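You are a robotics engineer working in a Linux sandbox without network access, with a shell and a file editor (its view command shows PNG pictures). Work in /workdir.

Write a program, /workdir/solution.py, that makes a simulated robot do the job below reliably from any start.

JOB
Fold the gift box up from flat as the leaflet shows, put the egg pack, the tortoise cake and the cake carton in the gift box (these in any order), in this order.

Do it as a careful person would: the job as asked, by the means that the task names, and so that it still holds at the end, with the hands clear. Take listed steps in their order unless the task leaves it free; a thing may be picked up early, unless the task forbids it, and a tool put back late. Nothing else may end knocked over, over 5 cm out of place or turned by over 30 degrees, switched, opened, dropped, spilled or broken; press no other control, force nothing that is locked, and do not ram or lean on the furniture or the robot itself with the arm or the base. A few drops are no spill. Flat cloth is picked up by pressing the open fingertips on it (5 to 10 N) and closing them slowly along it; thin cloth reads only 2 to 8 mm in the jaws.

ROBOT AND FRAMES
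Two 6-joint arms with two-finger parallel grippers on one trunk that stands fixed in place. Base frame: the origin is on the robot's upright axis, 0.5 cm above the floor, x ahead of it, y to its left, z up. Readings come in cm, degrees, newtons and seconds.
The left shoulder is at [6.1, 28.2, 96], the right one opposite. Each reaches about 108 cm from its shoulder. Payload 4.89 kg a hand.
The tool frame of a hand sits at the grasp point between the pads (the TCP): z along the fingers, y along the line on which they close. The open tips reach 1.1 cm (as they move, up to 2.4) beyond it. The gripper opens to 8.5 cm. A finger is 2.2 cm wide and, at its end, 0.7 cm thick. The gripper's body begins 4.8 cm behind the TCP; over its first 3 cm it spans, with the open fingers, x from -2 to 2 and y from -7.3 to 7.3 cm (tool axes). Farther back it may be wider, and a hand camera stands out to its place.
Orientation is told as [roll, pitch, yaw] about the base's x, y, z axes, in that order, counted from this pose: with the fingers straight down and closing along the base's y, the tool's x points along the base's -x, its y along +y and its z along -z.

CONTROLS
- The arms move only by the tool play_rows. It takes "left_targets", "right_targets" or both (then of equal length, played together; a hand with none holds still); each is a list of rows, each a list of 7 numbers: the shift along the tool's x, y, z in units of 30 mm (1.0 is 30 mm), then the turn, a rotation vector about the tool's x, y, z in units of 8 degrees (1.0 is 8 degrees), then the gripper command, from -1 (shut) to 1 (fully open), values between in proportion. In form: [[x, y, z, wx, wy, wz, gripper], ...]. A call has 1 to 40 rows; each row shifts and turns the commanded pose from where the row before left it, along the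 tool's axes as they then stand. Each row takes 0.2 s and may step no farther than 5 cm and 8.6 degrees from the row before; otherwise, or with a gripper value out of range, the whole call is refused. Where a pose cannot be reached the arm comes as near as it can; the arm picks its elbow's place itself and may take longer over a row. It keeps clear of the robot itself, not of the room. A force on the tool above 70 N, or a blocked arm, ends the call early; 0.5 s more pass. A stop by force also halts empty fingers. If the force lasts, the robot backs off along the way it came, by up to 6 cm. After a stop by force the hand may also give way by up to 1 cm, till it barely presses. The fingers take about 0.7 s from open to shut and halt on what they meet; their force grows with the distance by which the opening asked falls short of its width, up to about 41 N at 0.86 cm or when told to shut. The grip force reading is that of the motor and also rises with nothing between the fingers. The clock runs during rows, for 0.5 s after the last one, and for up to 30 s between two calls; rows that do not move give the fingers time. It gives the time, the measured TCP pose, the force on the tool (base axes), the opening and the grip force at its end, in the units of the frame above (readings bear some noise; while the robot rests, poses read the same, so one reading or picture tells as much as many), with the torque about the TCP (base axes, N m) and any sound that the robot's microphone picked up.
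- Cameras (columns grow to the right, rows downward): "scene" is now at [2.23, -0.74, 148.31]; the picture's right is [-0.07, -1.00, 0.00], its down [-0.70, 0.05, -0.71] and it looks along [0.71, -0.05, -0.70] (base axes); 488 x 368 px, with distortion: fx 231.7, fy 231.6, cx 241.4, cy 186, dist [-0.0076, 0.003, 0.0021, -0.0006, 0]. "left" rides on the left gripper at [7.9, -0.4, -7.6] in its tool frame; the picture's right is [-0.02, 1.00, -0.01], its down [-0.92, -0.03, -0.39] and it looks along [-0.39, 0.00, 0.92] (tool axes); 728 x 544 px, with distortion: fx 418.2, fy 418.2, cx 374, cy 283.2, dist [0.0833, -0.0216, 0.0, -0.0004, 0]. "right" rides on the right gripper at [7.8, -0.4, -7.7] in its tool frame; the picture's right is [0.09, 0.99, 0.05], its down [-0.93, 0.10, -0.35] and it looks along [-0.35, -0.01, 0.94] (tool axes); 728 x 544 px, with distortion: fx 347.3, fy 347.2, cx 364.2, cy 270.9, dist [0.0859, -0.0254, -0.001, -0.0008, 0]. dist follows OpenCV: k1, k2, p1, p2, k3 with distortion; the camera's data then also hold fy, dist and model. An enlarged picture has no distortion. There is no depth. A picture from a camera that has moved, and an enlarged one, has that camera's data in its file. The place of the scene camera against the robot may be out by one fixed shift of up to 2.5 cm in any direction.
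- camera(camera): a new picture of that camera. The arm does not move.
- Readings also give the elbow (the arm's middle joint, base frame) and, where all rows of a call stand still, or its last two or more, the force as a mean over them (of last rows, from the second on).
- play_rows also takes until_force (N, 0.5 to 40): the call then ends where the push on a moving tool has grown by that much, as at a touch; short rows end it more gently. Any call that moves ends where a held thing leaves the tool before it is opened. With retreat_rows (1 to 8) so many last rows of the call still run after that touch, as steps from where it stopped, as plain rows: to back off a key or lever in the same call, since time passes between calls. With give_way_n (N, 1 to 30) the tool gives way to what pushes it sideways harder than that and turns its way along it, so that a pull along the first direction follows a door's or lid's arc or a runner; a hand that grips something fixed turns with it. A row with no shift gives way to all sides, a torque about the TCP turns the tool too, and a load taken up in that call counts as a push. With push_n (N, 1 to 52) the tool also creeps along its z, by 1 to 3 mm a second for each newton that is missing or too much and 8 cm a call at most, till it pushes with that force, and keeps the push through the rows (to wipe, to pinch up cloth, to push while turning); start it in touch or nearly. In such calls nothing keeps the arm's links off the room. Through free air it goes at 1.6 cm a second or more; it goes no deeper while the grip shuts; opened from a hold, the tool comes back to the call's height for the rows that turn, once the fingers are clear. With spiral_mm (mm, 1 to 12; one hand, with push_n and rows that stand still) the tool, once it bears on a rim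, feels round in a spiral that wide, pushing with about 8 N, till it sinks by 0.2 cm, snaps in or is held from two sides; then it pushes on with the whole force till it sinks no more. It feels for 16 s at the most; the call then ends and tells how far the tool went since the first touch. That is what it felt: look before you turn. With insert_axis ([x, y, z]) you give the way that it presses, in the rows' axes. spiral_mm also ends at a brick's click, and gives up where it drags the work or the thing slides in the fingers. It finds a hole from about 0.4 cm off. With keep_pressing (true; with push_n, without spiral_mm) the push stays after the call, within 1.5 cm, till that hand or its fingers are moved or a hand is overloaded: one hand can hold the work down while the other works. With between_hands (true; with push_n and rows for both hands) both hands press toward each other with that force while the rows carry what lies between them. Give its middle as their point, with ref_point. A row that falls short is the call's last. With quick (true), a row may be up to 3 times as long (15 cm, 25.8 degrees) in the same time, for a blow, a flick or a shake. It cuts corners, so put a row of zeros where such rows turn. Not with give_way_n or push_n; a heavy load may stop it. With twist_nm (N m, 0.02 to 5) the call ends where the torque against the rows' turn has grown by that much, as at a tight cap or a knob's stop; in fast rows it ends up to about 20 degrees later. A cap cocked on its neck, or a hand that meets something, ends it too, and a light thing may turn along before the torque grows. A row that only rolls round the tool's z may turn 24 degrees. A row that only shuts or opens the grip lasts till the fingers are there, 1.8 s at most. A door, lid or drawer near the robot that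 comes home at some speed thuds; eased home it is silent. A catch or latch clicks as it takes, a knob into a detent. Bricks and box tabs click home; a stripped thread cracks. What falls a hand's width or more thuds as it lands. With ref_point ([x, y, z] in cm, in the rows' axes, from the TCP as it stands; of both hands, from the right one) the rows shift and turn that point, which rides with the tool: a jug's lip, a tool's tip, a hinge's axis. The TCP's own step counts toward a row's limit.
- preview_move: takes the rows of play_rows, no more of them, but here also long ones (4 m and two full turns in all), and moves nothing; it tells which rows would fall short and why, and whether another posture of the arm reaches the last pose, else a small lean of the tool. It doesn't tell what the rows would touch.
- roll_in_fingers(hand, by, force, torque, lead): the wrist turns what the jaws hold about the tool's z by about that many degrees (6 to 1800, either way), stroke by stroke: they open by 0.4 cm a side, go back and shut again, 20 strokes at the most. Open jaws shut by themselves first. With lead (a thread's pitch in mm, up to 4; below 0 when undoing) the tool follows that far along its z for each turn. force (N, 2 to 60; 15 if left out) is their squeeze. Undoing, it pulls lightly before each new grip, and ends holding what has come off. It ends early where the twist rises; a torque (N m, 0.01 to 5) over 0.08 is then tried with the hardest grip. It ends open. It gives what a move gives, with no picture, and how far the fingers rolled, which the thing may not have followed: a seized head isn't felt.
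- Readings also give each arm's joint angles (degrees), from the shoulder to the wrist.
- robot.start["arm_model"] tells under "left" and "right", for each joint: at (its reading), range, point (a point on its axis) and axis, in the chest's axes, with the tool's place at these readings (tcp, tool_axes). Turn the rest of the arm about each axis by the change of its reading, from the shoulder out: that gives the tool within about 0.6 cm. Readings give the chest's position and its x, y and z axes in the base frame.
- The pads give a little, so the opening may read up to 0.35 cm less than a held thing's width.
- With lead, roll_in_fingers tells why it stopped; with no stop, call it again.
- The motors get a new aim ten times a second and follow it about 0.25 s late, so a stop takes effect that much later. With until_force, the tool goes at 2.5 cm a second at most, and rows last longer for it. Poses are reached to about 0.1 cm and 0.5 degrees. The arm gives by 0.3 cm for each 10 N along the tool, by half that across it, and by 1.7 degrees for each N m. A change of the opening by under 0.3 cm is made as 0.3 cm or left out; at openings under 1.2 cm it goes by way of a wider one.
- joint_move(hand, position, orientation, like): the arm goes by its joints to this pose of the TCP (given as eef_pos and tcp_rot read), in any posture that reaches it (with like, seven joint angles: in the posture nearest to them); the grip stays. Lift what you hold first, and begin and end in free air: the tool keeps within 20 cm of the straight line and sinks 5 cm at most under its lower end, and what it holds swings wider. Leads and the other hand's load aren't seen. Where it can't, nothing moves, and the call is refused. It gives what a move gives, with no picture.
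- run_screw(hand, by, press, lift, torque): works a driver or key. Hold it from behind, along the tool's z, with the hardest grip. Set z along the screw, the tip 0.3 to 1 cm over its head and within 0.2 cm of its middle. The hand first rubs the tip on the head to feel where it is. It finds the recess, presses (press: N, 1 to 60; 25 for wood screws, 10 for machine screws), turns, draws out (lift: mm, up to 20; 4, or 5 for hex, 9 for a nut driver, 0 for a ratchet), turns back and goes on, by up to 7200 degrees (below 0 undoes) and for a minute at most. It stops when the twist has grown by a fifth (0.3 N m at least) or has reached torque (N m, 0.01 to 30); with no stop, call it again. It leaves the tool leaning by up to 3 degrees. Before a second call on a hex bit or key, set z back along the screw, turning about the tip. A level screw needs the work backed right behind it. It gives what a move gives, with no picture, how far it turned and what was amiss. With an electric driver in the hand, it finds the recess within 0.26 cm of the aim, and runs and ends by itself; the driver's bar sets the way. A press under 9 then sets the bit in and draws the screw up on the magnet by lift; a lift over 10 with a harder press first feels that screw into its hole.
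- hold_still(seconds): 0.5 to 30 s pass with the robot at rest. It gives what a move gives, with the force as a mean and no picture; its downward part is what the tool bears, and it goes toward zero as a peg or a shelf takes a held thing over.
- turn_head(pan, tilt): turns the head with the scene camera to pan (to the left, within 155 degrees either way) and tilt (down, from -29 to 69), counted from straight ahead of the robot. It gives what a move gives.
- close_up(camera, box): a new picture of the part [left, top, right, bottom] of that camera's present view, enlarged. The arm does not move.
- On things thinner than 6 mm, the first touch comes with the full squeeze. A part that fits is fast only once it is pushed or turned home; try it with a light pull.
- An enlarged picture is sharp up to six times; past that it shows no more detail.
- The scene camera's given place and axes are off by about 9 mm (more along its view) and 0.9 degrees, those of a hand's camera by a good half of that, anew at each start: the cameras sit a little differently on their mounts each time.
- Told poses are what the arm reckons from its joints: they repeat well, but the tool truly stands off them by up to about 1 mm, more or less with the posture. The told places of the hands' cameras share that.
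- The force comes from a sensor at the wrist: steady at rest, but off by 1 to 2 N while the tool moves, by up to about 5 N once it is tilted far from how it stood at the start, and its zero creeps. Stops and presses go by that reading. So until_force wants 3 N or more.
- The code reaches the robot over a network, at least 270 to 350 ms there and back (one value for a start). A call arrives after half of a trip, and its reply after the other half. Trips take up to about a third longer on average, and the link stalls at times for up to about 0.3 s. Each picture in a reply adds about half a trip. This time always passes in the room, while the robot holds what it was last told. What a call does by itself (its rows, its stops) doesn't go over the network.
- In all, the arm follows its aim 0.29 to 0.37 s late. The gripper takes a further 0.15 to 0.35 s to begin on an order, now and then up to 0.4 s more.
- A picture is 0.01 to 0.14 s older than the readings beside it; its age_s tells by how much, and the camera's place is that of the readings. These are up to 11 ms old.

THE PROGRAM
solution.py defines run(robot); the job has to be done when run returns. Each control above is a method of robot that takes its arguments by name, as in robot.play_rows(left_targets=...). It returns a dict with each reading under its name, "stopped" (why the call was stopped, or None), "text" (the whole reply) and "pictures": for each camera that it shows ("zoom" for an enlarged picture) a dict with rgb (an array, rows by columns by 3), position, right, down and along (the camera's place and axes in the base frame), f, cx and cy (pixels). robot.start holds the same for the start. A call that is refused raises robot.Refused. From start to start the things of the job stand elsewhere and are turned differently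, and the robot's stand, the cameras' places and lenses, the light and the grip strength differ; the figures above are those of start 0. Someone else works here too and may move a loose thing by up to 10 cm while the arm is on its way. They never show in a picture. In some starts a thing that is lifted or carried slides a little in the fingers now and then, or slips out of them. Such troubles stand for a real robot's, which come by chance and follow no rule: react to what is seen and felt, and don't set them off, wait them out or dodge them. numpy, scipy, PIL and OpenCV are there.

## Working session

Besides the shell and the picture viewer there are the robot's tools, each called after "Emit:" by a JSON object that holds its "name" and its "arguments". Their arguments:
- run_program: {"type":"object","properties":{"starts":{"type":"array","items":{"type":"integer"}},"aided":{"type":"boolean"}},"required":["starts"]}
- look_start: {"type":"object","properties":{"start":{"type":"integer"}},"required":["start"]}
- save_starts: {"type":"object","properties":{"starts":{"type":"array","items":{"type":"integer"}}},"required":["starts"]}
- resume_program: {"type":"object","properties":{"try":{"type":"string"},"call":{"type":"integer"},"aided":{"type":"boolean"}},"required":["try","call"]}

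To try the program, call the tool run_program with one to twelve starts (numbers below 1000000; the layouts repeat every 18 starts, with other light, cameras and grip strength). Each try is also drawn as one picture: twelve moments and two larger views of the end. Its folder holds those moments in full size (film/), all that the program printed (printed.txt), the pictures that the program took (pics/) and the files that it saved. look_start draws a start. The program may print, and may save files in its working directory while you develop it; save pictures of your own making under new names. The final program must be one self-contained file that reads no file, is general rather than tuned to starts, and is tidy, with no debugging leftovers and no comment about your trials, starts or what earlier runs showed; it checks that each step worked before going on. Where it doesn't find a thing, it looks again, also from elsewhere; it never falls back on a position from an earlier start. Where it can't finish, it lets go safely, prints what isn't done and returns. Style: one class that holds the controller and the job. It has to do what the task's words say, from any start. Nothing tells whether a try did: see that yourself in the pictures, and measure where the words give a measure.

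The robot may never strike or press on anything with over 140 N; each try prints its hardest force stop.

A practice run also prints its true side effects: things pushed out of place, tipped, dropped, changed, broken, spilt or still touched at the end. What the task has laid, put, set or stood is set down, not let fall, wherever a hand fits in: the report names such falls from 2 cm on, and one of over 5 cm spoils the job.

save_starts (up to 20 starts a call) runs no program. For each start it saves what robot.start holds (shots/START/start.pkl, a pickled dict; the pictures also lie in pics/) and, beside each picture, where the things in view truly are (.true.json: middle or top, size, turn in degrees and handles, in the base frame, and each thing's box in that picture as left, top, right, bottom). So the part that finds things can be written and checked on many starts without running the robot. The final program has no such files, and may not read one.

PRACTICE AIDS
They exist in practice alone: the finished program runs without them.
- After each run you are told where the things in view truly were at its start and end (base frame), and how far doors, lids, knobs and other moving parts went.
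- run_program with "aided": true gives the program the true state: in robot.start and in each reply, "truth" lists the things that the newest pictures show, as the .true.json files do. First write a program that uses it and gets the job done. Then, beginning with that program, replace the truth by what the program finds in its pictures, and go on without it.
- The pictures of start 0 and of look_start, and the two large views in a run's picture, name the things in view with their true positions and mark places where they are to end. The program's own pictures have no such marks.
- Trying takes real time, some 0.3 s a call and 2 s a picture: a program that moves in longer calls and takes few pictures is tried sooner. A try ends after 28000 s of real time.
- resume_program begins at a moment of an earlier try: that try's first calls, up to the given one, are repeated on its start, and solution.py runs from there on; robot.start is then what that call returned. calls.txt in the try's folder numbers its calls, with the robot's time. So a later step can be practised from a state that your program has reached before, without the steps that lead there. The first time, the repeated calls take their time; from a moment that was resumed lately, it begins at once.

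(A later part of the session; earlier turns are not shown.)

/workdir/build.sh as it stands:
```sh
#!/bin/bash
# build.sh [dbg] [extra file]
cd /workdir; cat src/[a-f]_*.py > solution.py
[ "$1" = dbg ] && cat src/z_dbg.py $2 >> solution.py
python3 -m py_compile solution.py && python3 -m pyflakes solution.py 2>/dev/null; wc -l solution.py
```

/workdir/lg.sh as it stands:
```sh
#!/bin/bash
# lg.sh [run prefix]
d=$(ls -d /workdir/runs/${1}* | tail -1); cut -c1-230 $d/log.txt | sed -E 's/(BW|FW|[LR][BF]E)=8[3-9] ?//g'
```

Emit:
{"name": "resume_program", "arguments": {"try": "069_start2713", "call": 15, "aided": true}}

```text
start 2713: the program ran to its end; ended at 135 s after 45 calls; force stops 0; side effects: none; picture: runs/072_start2713/film.png
truly, at the start (base frame, cm): gift box middle [60.8, -18.4, 73.4], turned -98.0 degrees; egg pack middle [77.3, 17.0, 76.6], turned 92.0 degrees; gift box inside top [61.2, -18.5, 73.5], turned -98.0 degrees; tortoise cake middle [65.4, 18.5, 75.0], turned 178.0 degrees; cake carton middle [57.3, 19.6, 75.5], turned -83.0 degrees; sweets tray middle [66.6, 18.0, 74.0], turned -92.0 degrees; gift box front wall middle [51.9, -17.1, 73.4], turned to 0.0 degrees (shut 90.0, open 0.0); gift box right front ear middle [50.3, -29.2, 73.4], turned to 0.0 degrees (shut 90.0, open 0.0); gift box left front ear middle [53.8, -5.1, 73.4], turned to 0.0 degrees (shut 90.0, open 0.0); gift box right outer wall middle [59.0, -30.5, 73.4], turned to 0.0 degrees (shut 90.0, open 0.0); gift box left outer wall middle [62.6, -6.3, 73.4], turned to 0.0 degrees (shut 90.0, open 0.0); gift box back wall middle [69.7, -19.7, 73.4], turned to 0.0 degrees (shut 90.0, open 0.0); gift box right wall top middle [58.6, -33.3, 73.4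], turned to 0.0 degrees (shut 90.0, open 0.0); gift box left wall top middle [63.0, -3.5, 73.4], turned to 0.0 degrees (shut 90.0, open 0.0); gift box right inner wall middle [58.2, -36.0, 73.4], turned to 0.0 degrees (shut 90.0, open 0.0); gift box left inner wall middle [63.4, -0.8, 73.4], turned to 0.0 degrees (shut 90.0, open 0.0)
truly, at the end (base frame, cm): gift box middle [61.3, -18.4, 73.4], turned -98.0 degrees; egg pack middle [77.3, 17.0, 76.6], turned 92.0 degrees; gift box inside top [61.7, -18.5, 73.5], turned -98.0 degrees; tortoise cake middle [65.4, 18.5, 75.0], turned 178.0 degrees; cake carton middle [57.3, 19.6, 75.5], turned -83.0 degrees; gift box right back ear middle [66.8, -31.4, 75.9], turned to -16.3 degrees (shut 90.0, open 0.0); gift box right front ear middle [52.7, -29.4, 75.9], turned to -12.2 degrees (shut 90.0, open 0.0); gift box front wall middle [55.0, -17.5, 76.0], turned to 87.6 degrees (shut 90.0, open 0.0); gift box right outer wall middle [59.6, -30.5, 73.4], turned to 0.0 degrees (shut 90.0, open 0.0); gift box right wall top middle [59.3, -33.3, 73.4], turned to -0.0 degrees (shut 90.0, open 0.0); gift box left front ear middle [56.1, -5.5, 75.9], turned to -12.2 degrees (shut 90.0, open 0.0); gift box back wall middle [67.7, -19.3, 76.0], turned to 89.1 degrees (shut 90.0, open 0.0); gift box right inner wall middle [58.9, -36.1, 73.4], turned to -0.0 degrees (shut 90.0, open 0.0); gift box left back ear middle [70.1, -7.5, 75.9], turned to -16.3 degrees (shut 90.0, open 0.0); gift box left outer wall middle [63.0, -6.4, 73.4], turned to 0.0 degrees (shut 90.0, open 0.0); gift box left wall top middle [63.4, -3.6, 73.4], turned to -0.0 degrees (shut 90.0, open 0.0)
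truly, parts that move: gift box front wall turns from 90 (shut) to 0 (open) degrees: 0 at the start, 0 to 149.3 on the way, 87.6 at the end; gift box right front ear turns from 90 (shut) to 0 (open) degrees: 0 at the start, -27.7 to 0 on the way, -12.2 at the end; gift box left front ear turns from 90 (shut) to 0 (open) degrees: 0 at the start, -27.7 to 0 on the way, -12.2 at the end; gift box right outer wall turns from 90 (shut) to 0 (open) degrees: 0 at the start, 0 to 0.1 on the way, 0 at the end; gift box left outer wall turns from 90 (shut) to 0 (open) degrees: 0 at the start, 0 to 0 on the way, 0 at the end; gift box back wall turns from 90 (shut) to 0 (open) degrees: 0 at the start, 0 to 151.9 on the way, 89.1 at the end; gift box right wall top turns from 90 (shut) to 0 (open) degrees: 0 at the start, 0 to 0 on the way, -0 at the end; gift box left wall top turns from 90 (shut) to 0 (open) degrees: 0 at the start, 0 to 0 on the way, -0 at the end
```

```bash
cd /workdir && ./lg.sh 072 | cut -c1-110 | tr -s ' '; ./build.sh; awk 'length>120' solution.py; cp solution.py final_v2.py; rm -rf src_072; cp -r src src_072; grep -nE "^\s*#|  # " solution.py | cut -c1-140 | tail -32
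```

```text
 22 43 fit gift box right err=(-0.01,0.11,0.10) yaw+0.0 q=0.87 
 22 43 pin@15 left -> None | 
 31 60 lift_edge@22 right -> 16.0 | FW=47
 34 74 wait@33 -> None | FW=149 LFE=-28 RFE=-28
 37 80 fit gift box right err=(-0.07,0.13,0.10) yaw+0.3 q=0.79 front=87.41
 37 80 fold_wall@15 right front -> None | LFE=-12 RFE=-12
 44 93 fit gift box right err=(0.02,0.16,0.10) yaw+0.3 q=0.78 front=87.33
 44 93 pin@37 left -> None | LFE=-12 RFE=-12
 52 109 lift_edge@44 right -> 12.2 | BW=48 LFE=-12 RFE=-12
 55 123 wait@54 -> None | BW=152 LBE=-37 LFE=-12 RBE=-37 RFE=-12
 58 129 fit gift box right err=(-0.09,0.08,0.10) yaw+0.2 q=0.64 front=87.23 back=89.24
 58 129 fold_wall@37 right back -> None | LBE=-16 LFE=-12 RBE=-16 RFE=-12
1079 solution.py
23:WALL = 5.17        # height of a long wall
24:EAR_X = 9.35       # crease of an ear
25:END_X = 9.59       # crease of an outer end wall
26:OUTER, RIDGE, INNER = 5.2, 0.46, 5.1   # the three strips of an end flap
29:ROOM_X = 9.04      # inner face of a finished end wall
32:OPEN = 8.5             # widest opening of the jaws
33:FINGER = 1.1           # half the width of a finger
34:FINGER_DEPTH = 1.25    # its thickness where it meets the side of a sweet
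35:CLEAR = 12             # height at which the fingertips pass over everything
36:CARRY = 7.3            # height at which a sweet passes over the walls and the other sweets
37:ARM_SPAN = (17, 80.5)  # usable distance from shoulder to wrist
40:CREASE_SECONDS = 6                     # a fold that is held springs back less
41:FIRM, LIGHT = 33, 15                   # newtons with which the box is held down
42:EDGE_PUSH = 7                          # newtons against a panel's edge, to lift it by friction
43:GRIP_RATE = 35                         # typical newtons of grip for each cm that the jaws stop short
44:ARM_GIVE = 0.05                        # how far the arm's aim sinks for each newton of a push
45:PLANAR = {'x': 3, 'y': 3, 'yaw': 8}    # leeway of a thing's pose in a fit
47:# Nominal width, the turn after which it looks the same, the grip force and how much the sweet gives
48:# under it, and how low the fingertips go to hover over the sweet, to take it and to leave it in the box.
120:LID_WORDS = {'BUTTER': (56, 139, 383, 200), 'CAKE': (411, 139, 644, 200),     # left, top, right, bottom in 0.1 mm
124:# The convex parts of each thing that the cameras look for.
237:    # ------------------------------------------------------------------ moving
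362:    # ------------------------------------------------------------------ seeing
493:    # ------------------------------------------------------------------ finding the box
599:    # ------------------------------------------------------------------ folding
662:        while away + way < -7 and way < -1:  # feel whether the table goes on that far
733:                for _ in range(2):  # an edge that puts no load on the fingers may have slipped off them
786:                for _ in range(2):  # the first lift curls the edge up for the second to get hold of
826:        if self.box[hand, 'ridge']:  # already curled: the outer finger dips to stand the wall up again
846:            # Rising helps the tabs along the floor.
849:                # Each release is a chance for the tabs to sink into their slots.
855:    # ------------------------------------------------------------------ packing
```

```bash
cd /workdir && cmp solution.py final_v2.py && wc -l solution.py && python3 -c "import ast;ast.parse(open('solution.py').read());print('ok')" && ls runs | tail -5
```

```text
1079 solution.py
ok
069_start2712
069_start2713
070_start2713
071_start2713
072_start2713
```

```bash
cd /workdir && sed -n 1,420p solution.py
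```

```text
"""Folds the gift box up from its flat blank and packs the three sweets into it.

Lengths are in cm and angles in degrees. The box frame has its origin on the table under the
middle of the box, X to the right along its long walls, Y away from the robot and Z up.
"""
import re

import cv2
import numpy as np
from scipy.ndimage import gaussian_filter1d
from scipy.optimize import least_squares
from scipy.spatial.transform import Rotation

X, Y, Z = np.eye(3)
FINGERS_DOWN = np.diag([-1.0, 1.0, -1.0])
SIDE = {'left': -1, 'right': 1, 'front': -1, 'back': 1}
OTHER = {'left': 'right', 'right': 'left'}
HANDS = ('left', 'right')
WALLS = ('front', 'back')

CARD = 0.18        # thickness of the blank
WALL_Y = 6.36      # crease of a long wall
WALL = 5.17        # height of a long wall
EAR_X = 9.35       # crease of an ear
END_X = 9.59       # crease of an outer end wall
OUTER, RIDGE, INNER = 5.2, 0.46, 5.1   # the three strips of an end flap
FLAP = OUTER + RIDGE + INNER
RIDGE_X = END_X - RIDGE / 2
ROOM_X = 9.04      # inner face of a finished end wall
TRAY_FLOOR = 0.45

OPEN = 8.5             # widest opening of the jaws
FINGER = 1.1           # half the width of a finger
FINGER_DEPTH = 1.25    # its thickness where it meets the side of a sweet
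CLEAR = 12             # height at which the fingertips pass over everything
CARRY = 7.3            # height at which a sweet passes over the walls and the other sweets
ARM_SPAN = (17, 80.5)  # usable distance from shoulder to wrist
WRIST_TO_TIPS, WRIST_ASIDE, WRIST_LINK = 26.6, 13.3, 10.0

CREASE_SECONDS = 6                     # a fold that is held springs back less
FIRM, LIGHT = 33, 15                   # newtons with which the box is held down
EDGE_PUSH = 7                          # newtons against a panel's edge, to lift it by friction
GRIP_RATE = 35                         # typical newtons of grip for each cm that the jaws stop short
ARM_GIVE = 0.05                        # how far the arm's aim sinks for each newton of a push
PLANAR = {'x': 3, 'y': 3, 'yaw': 8}    # leeway of a thing's pose in a fit

# Nominal width, the turn after which it looks the same, the grip force and how much the sweet gives
# under it, and how low the fingertips go to hover over the sweet, to take it and to leave it in the box.
SWEETS = {
    'cake carton': {'width': 5.0, 'symmetry': 360, 'force': 10, 'give': 0.15, 'hover': 5.3, 'take': 1.7, 'leave': 1.35},
    'egg pack': {'width': 5.05, 'symmetry': 180, 'force': 10, 'give': 0.25, 'hover': 7, 'take': 1.6, 'leave': 1.25},
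    'tortoise cake': {'width': 5.2, 'symmetry': 1, 'force': 2, 'give': 0.55, 'hover': 4, 'take': -0.15, 'leave': 0.35},
}


def turn(axis, degrees):
    return Rotation.from_rotvec(axis * np.radians(degrees)).as_matrix()


def ray(first, second, degrees):
    """The direction that lies so many degrees from first toward second."""
    return first * np.cos(np.radians(degrees)) + second * np.sin(np.radians(degrees))


def at_height(point, height):
    return np.array([point[0], point[1], height])


def tool(yaw, lean=0.0, toward=X):
    """Tool axes in the box frame. At yaw 0 the fingers close along X and the camera is in front."""
    return turn(np.cross(Z, toward), lean) @ turn(Z, yaw + 90) @ FINGERS_DOWN


def overhang(opening):
    """How far the fingertips reach beyond the TCP."""
    return np.sqrt(5.715 ** 2 - (opening / 2 - 0.55) ** 2) - 3.28


def box_shape(pose, eye):
    """The panels of the box at the crease angles in pose, each by its face that is toward the eye."""
    def panel(origin, u, v, outline):
        normal = u[[1, 2, 0]] * v[[2, 0, 1]] - u[[2, 0, 1]] * v[[1, 2, 0]]
        face = origin + normal * np.sign((eye - origin) @ normal) * CARD / 2
        return face + np.array(outline) @ np.array([u, v])

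    def strip(length, near, far):
        return [(-near, 0), (near, 0), (far, length), (-far, length)]

    middle = Z * CARD / 2
    ear = [(0, 0.2), (5.5, 0.25), (5.95, 0.7), (5.95, 3.55), (3.5, 4.82), (0, 5.08)]
    parts = [panel(middle - Y * WALL_Y, X, Y, strip(2 * WALL_Y, END_X, END_X))]
    for wall in WALLS:
        out = Y * SIDE[wall]
        crease, up, inward = middle + out * WALL_Y, ray(out, Z, pose[wall]), ray(out, Z, pose[wall] + 90)
        parts.append(panel(crease, X, up, strip(WALL, EAR_X, EAR_X)))
        for end in HANDS:
            along = X * SIDE[end]
            parts.append(panel(crease + along * EAR_X, ray(along, inward, pose[end, wall]), up, ear))
    for end in HANDS:
        crease, angle = middle + X * SIDE[end] * END_X, 0
        for name, length, near, far in (('outer', OUTER, 6.47, 6.47), ('ridge', RIDGE, 6.1, 6.1),
                                        ('inner', INNER, 6.1, 5.85)):
            angle += pose[end, name]
            up = ray(X * SIDE[end], Z, angle)
            parts.append(panel(crease, Y, up, strip(length, near, far)))
            crease = crease + up * length
    return parts


def turned_body(x, profile):
    """Points on an upright body of revolution, given as (radius, height) pairs."""
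    around = np.radians(np.arange(0, 360, 15))
    return np.array([(x + r * np.cos(a), r * np.sin(a), z) for r, z in profile for a in around])


EGG = [(2.13 * np.cos(a), 3.0 + 2.5 * np.sin(a)) for a in np.radians(np.arange(-15, 90, 14))]
EGGS = [turned_body(-2.3, EGG), turned_body(2.3, EGG)]
CAKE = [turned_body(0, [(2.5, 0.3), (2.6, 0.9), (2.45, 1.6), (2.1, 2.2), (1.6, 2.55)])]
LID = np.array([(-3.5, 2.2, 3.7), (3.5, 2.2, 3.7), (-3.5, -2.2, 3.7), (3.5, -2.2, 3.7)])
LID_WORDS = {'BUTTER': (56, 139, 383, 200), 'CAKE': (411, 139, 644, 200),     # left, top, right, bottom in 0.1 mm
             'baked': (132, 295, 281, 335), 'today': (295, 295, 436, 346),
             '60': (464, 295, 521, 335), 'g': (536, 303, 568, 346)}

# The convex parts of each thing that the cameras look for.
SHAPES = {
    'gift box': box_shape,
    'cake carton': lambda pose, eye: [LID],
    'egg pack': lambda pose, eye: EGGS,
    'tortoise cake': lambda pose, eye: CAKE,
}


def draw(outlines, size):
    """A mask with the convex hull of each outline filled in."""
    mask = np.zeros(size, np.float32)
    for outline in outlines:
        corners = np.round(np.clip(outline, -4000, 4000) * 8).astype(np.int32)
        cv2.fillConvexPoly(mask, cv2.convexHull(corners), 1, shift=3)
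    return mask


def outline_directions(image, weak):
    """Edge strength and direction as a doubled-angle vector, saturating above a weak contrast."""
    image = np.atleast_3d(cv2.GaussianBlur(image, (0, 0), 0.8))
    gy, gx = np.gradient(image, axis=(0, 1))
    total = (gx * gx + gy * gy).sum(-1) + weak ** 2
    return np.dstack([(gx * gx - gy * gy).sum(-1) / total, (2 * gx * gy).sum(-1) / total])


def redness(log_rgb):
    return np.clip((log_rgb[..., 0] - log_rgb[..., 1] - 0.52) / 0.26, 0, 1)


def red_matcher(plan, seen):
    """A function that scores each place in a plan view for a red thing with the given outlines."""
    features = np.dstack([outline_directions(plan, 0.06), redness(plan)]) * seen[..., None]

    def scores(outlines, size):
        mask = draw(outlines, size)
        edges, ring = outline_directions(mask, 0.3), cv2.dilate(mask, np.ones((9, 9))) - mask
        template = [edges / np.linalg.norm(edges, axis=-1).sum(), mask / mask.sum() - 0.7 * ring / ring.sum()]
        return cv2.matchTemplate(features, np.dstack(template), cv2.TM_CCORR)
    return scores


def print_matcher(plan, seen):
    """The same for the words on the carton's lid, whose outline hardly shows against the tray."""
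    ink = np.minimum(cv2.morphologyEx(plan[..., 1], cv2.MORPH_BLACKHAT, np.ones((7, 7))), 0.6)
    ink = cv2.GaussianBlur(ink * seen, (0, 0), 0.7)
    words = np.zeros((440, 700), np.float32)
    for word, (left, top, right, bottom) in LID_WORDS.items():
        written = cv2.putText(np.zeros((120, 500), np.uint8), word, (10, 80), cv2.FONT_HERSHEY_SIMPLEX, 3, 255, 11)
        x, y, width, height = cv2.boundingRect(written)
        words[top:bottom, left:right] = cv2.resize(written[y:y + height, x:x + width], (right - left, bottom - top))
    words = cv2.GaussianBlur(words, (0, 0), 8)

    def scores(outlines, size):
        onto_lid = cv2.getAffineTransform(np.float32([(0, 0), (700, 0), (0, 440)]), np.float32(outlines[0][:3]))
        lid, template = draw(outlines, size), cv2.warpAffine(words, onto_lid, size)
        template -= lid * template.sum() / lid.sum()
        agreement, total, squares = (cv2.matchTemplate(image, weights, cv2.TM_CCORR) for image, weights in (
            (ink, template / np.linalg.norm(template)), (ink, lid), (ink * ink, lid)))
        return agreement / np.sqrt(squares - total ** 2 / lid.sum() + 0.5)
    return scores


def tell_apart(log_rgb, thing, ground):
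    """From -1 to 1, whether each pixel is more like those marked as ground or as the thing."""
    features = np.dstack([log_rgb, np.ones(thing.shape)])
    samples = [features[marked] / np.sqrt(marked.sum() + 1) for marked in (thing, ground)]
    weights = np.linalg.lstsq(np.vstack(samples), np.r_[samples[0][:, 3], -samples[1][:, 3]], rcond=None)[0]
    return np.clip(2 * features @ weights, -1, 1)


def place_of(pose):
    return np.array([pose['x'], pose['y'], pose['z']])


class GiftBoxJob:
    """The controller and the job. A step that cannot be done raises RuntimeError."""

    def __init__(self, robot):
        self.robot = robot
        self.reading = robot.start
        self.mounts = {(camera, i): 0.0 for camera in ('scene',) + HANDS for i in range(6)}
        self.box = {'x': 0.0, 'y': 0.0, 'z': 0.0, 'yaw': -90.0, 'scale': 1.0, 'front': 0.0, 'back': 0.0}
        self.box.update({(end, part): 0.0 for end in HANDS for part in WALLS + ('outer', 'ridge', 'inner')})
        self.sweets = {}
        self.aim = {hand: self.measured(hand) for hand in HANDS}
        self.opening = {hand: min(self.reading[hand + '_grip_width'], OPEN) for hand in HANDS}
        self.home = None
        self.pressing = None
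        self.carrying = None
        self.grip_rate = GRIP_RATE
        self.clicks = 0
        self.to_do = ['gift box'] + list(SWEETS)

    def run(self):
        try:
            self.find_blank()
            self.calibrate()
            self.fold_box()
            self.pack_sweets()
        except (RuntimeError, self.robot.Refused) as trouble:
            print(f'Stopped: {trouble}')
        self.let_go()
        for name in self.to_do:
            print('Not done:', 'folding the gift box' if name == 'gift box' else f'putting the {name} in the box')

    def let_go(self):
        """Puts back whatever is still held and takes both hands clear."""
        if self.carrying:
            self.put_back(*self.carrying)
        for hand in HANDS:
            self.rise(hand, 24)

    # ------------------------------------------------------------------ moving

    @property
    def frame(self):
        return turn(Z, self.box['yaw'])

    def to_base(self, point):
        return place_of(self.box) + self.frame @ point

    def to_box(self, point):
        return (point - place_of(self.box)) @ self.frame

    def measured(self, hand):
        turned = Rotation.from_euler('xyz', self.reading[hand + '_tcp_rot'], degrees=True)
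        return np.array(self.reading[hand + '_eef_pos'], float), turned.as_matrix() @ FINGERS_DOWN

    def waypoint(self, hand, pose=None):
        """The hand's aim, or another TCP pose, as (fingertips, axes, opening) in the box frame."""
        tcp, axes = pose or self.aim[hand]
        opening = self.opening[hand]
        return self.to_box(tcp + axes[:, 2] * overhang(opening)), self.frame.T @ axes, opening

    def fingertips(self, hand):
        return self.waypoint(hand, self.measured(hand))[0]

    def force(self, hand):
        return np.array(self.reading[hand + '_contact_force']) @ self.frame

    def listen(self, reply):
        self.clicks += str(reply.get('heard')).count('click')
        return reply

    def spare_reach(self, hand, poses, shift=0):
        """The reach that is left at the worst of the poses; below 0 where one is too far or too near."""
        base = np.add(self.reading['chest position'], [6, -42 * SIDE[hand], 0])
        spare = []
        for point, axes in poses:
            fingers = self.frame @ axes[:, 2]
            wrist = self.to_base(point + shift) - fingers * WRIST_TO_TIPS - base
            out = np.sqrt(max(wrist[:2] @ wrist[:2] - WRIST_ASIDE ** 2, 0))
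            bearing = np.arctan2(wrist[1], wrist[0]) - SIDE[hand] * np.arctan2(WRIST_ASIDE, out)
            link = np.array([-fingers[2], fingers @ ray(X, Y, np.degrees(bearing))])
            span = np.linalg.norm([out, wrist[2]] - WRIST_LINK * link / np.linalg.norm(link))
            spare += [ARM_SPAN[1] - span, span - ARM_SPAN[0]]
        return min(spare)

    def move(self, hand, *waypoints, step=4.5, restarts=3, **options):
        """Goes straight through (fingertips, axes, opening) waypoints. False if the hand was stopped.

        It goes on after a stop that only concerns the hand holding the box down, or card sliding out of the jaws.
        """
        rows, aims = [], []
        (tcp, axes), opening = self.aim[hand], self.opening[hand]
        for index, (point, box_axes, new_opening) in enumerate(waypoints):
            new_axes, new_opening = self.frame @ box_axes, np.clip(new_opening, 0, OPEN)
            shift = self.to_base(point) - new_axes[:, 2] * overhang(new_opening) - tcp
            spin = Rotation.from_matrix(axes.T @ new_axes).as_rotvec()
            count = int(max(np.linalg.norm(shift) / step, np.degrees(np.linalg.norm(spin)) / 8.4) * 0.999) + 1
            for opening in np.linspace(opening, new_opening, count + 1)[1:]:
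                rows.append([*shift @ axes / count / 3, *np.degrees(spin) / count / 8, 2 * opening / OPEN - 1])
                tcp, axes = tcp + shift / count, axes @ Rotation.from_rotvec(spin / count).as_matrix()
                aims.append(((tcp, axes), opening, index))
        for first in range(0, len(rows), 40):
            targets = np.round(rows[first:first + 40], 8).tolist()
            self.reading = self.listen(self.robot.play_rows(**{hand + '_targets': targets}, **options))
            stopped = self.reading['stopped'] or ''
            played = min([len(targets), *map(int, re.findall(r'in row (\d+)', stopped))])
            self.aim[hand], self.opening[hand], index = aims[first + played - 1]
            if stopped or 'out of reach' in self.reading['text']:
                self.aim[hand] = self.measured(hand)
            if stopped:
                holder = OTHER[hand] in (self.pressing or ()) and f'({OTHER[hand]} hand)' in stopped
                holder = holder and 'other arm' not in stopped
                if holder and restarts:
                    self.press(*self.pressing)
                harmless = holder or 'left the tool' in stopped and not self.carrying
                return harmless and restarts > 0 and self.move(
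                    hand, *waypoints[index:], step=step, restarts=restarts - 1, **options)
        return True

    def press(self, hand, newtons):
        """Presses straight down from a touch, and keeps on until the hand moves."""
        here = self.waypoint(hand)
        down = (-Z @ here[1]).tolist()
        self.move(hand, *[here] * 5, restarts=0, push_n=newtons, keep_pressing=True, insert_axis=down)
        tcp, axes = self.measured(hand)
        self.aim[hand], self.pressing = (tcp - Z * ARM_GIVE * self.force(hand)[2], axes), (hand, newtons)

    def travel(self, hand, point, axes, opening, height=CLEAR, leeway=1.0):
        """Goes up, over and down to within leeway of a place in free air."""
        if self.pressing and self.pressing[0] == hand:
            self.pressing = None
        here, old_axes, old_opening = self.waypoint(hand)
        top = max(here[2], point[2], height)
        goal = (point, axes, opening)
        path = [(at_height(here, top), old_axes, old_opening), (at_height(point, top), axes, opening), goal]
        for _ in range(3):
            if not self.move(hand, *path):
                raise RuntimeError(f'the {hand} arm was held up: {self.reading["stopped"]}')
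            reached, reached_axes, _ = self.waypoint(hand, self.measured(hand))
            if np.linalg.norm(reached - point) < 0.2 and abs(reached_axes - axes).max() < 0.02:
                return
            self.aim[hand], path = self.measured(hand), [goal]
        if np.linalg.norm(reached - point) > leeway:
            raise RuntimeError(f'the {hand} hand cannot reach its work')

    def rise(self, hand, height):
        point, axes, opening = self.waypoint(hand)
        self.move(hand, (at_height(point, max(height, point[2])), axes, opening), step=2.5)

    def touch(self, hand, point, newtons=4):
        """Goes slowly toward the point; True if the hand met something on the way."""
        _, axes, opening = self.waypoint(hand)
        return not self.move(hand, (point, axes, opening), step=0.3, until_force=newtons)

    def set_opening(self, hand, opening):
        """Works the jaws while the arm is still, without letting the fingertips go any lower."""
        point, axes, old = self.waypoint(hand)
        drawn_back = point - axes[:, 2] * abs(overhang(opening) - overhang(old))
        self.move(hand, (drawn_back, axes, max(old, opening)))
        self.move(hand, (point, axes, opening))

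    def wait(self, seconds):
        self.reading = self.listen(self.robot.hold_still(seconds=seconds))

    # ------------------------------------------------------------------ seeing

    def picture(self, camera):
        shot = self.listen(self.robot.camera(camera=camera))['pictures'][camera]
        smooth = cv2.GaussianBlur(np.asarray(shot['rgb'], np.float32), (0, 0), 0.8)
        return dict(shot, camera=camera, colour=np.log(smooth + 8), position=np.array(shot['position']),
                    axes=np.array([shot['right'], shot['down'], shot['along']]))

    def project(self, view, points, mounts=None):
        """Pixels of base-frame points, allowing for how the camera sits on its mount."""
        error = [(mounts or self.mounts)[view['camera'], i] for i in range(6)]
        local = (points - view['position']) @ view['axes'].T - error[:3]
        local = local @ Rotation.from_rotvec(np.radians(error[3:])).as_matrix()
        depth = np.maximum(local[..., 2], 0.5)
        x, y = local[..., 0] / depth, local[..., 1] / depth
        k1, k2, p1, p2, k3 = view['dist'] if view.get('dist') is not None else [0] * 5
        r2 = np.minimum(x * x + y * y, 3)
        radial = 1 + r2 * (k1 + r2 * (k2 + r2 * k3)) + 2 * (p1 * y + p2 * x)
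        return np.stack([view['cx'] + view['f'] * (x * radial + p2 * r2),
                         view['cy'] + (view.get('fy') or view['f']) * (y * radial + p1 * r2)], -1)

    @staticmethod
    def sample(image, pixels):
        return cv2.remap(image, pixels.astype(np.float32), None, cv2.INTER_LINEAR, borderMode=cv2.BORDER_REPLICATE)

    @staticmethod
    def in_view(view, pixels, margin=0):
        size = np.array(view['colour'].shape[1::-1])
        return ((pixels > margin) & (pixels < size - 1 - margin)).all(-1)

    @staticmethod
    def parts(name, pose, eye):
        """The convex parts of a thing at a pose, in the base frame."""
        frame, place = turn(Z, pose['yaw']), place_of(pose)
        size = np.array([pose['scale'], pose['scale'], 1])
        return [part * size @ frame.T + place for part in SHAPES[name](pose, (eye - place) @ frame)]

    def silhouette(self, name, pose, view):
        outlines = [self.project(view, part) for part in self.parts(name, pose, view['position'])]
        return draw(outlines, view['colour'].shape[:2])

    def search(self, name, pose, view, span, rises=(0,), turns=range(-90, 90, 5), scales=(1,), avoid=()):
        """The pose within span of the given one at which the thing's plan best matches the picture."""
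        per_cm = {'gift box': 2, 'cake carton': 12}.get(name, 6)
        plans = {(yaw, scale): self.parts(name, {**pose, 'x': 0, 'y': 0, 'z': 0, 'yaw': yaw, 'scale': scale}, Z * 100)
                 for yaw in np.add(pose['yaw'], turns) for scale in scales}
        points = np.vstack([part for parts in plans.values() for part in parts])
        half = int(np.linalg.norm(points[:, :2], axis=1).max() * per_cm + 6)
        steps = np.arange(-span * per_cm - half, span * per_cm + half + 1) / per_cm
        grid = np.dstack(np.meshgrid(pose['x'] + steps, pose['y'] + steps))
        places = grid[half:-half, half:-half]
        barred = sum(np.linalg.norm(places - place[:2], axis=-1) < radius for place, radius in avoid)
        best, found = -np.inf, pose
        for z in np.add(pose['z'], rises):
            pixels = self.project(view, np.dstack([grid, np.full(grid.shape[:2], z + points[:, 2].mean())]))
            matcher = print_matcher if name == 'cake carton' else red_matcher
            match = matcher(self.sample(view['colour'], pixels), self.in_view(view, pixels))
            for (yaw, scale), parts in plans.items():
                scores = match([part[:, :2] * per_cm + half for part in parts], (2 * half + 1,) * 2) - 3 * barred
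```

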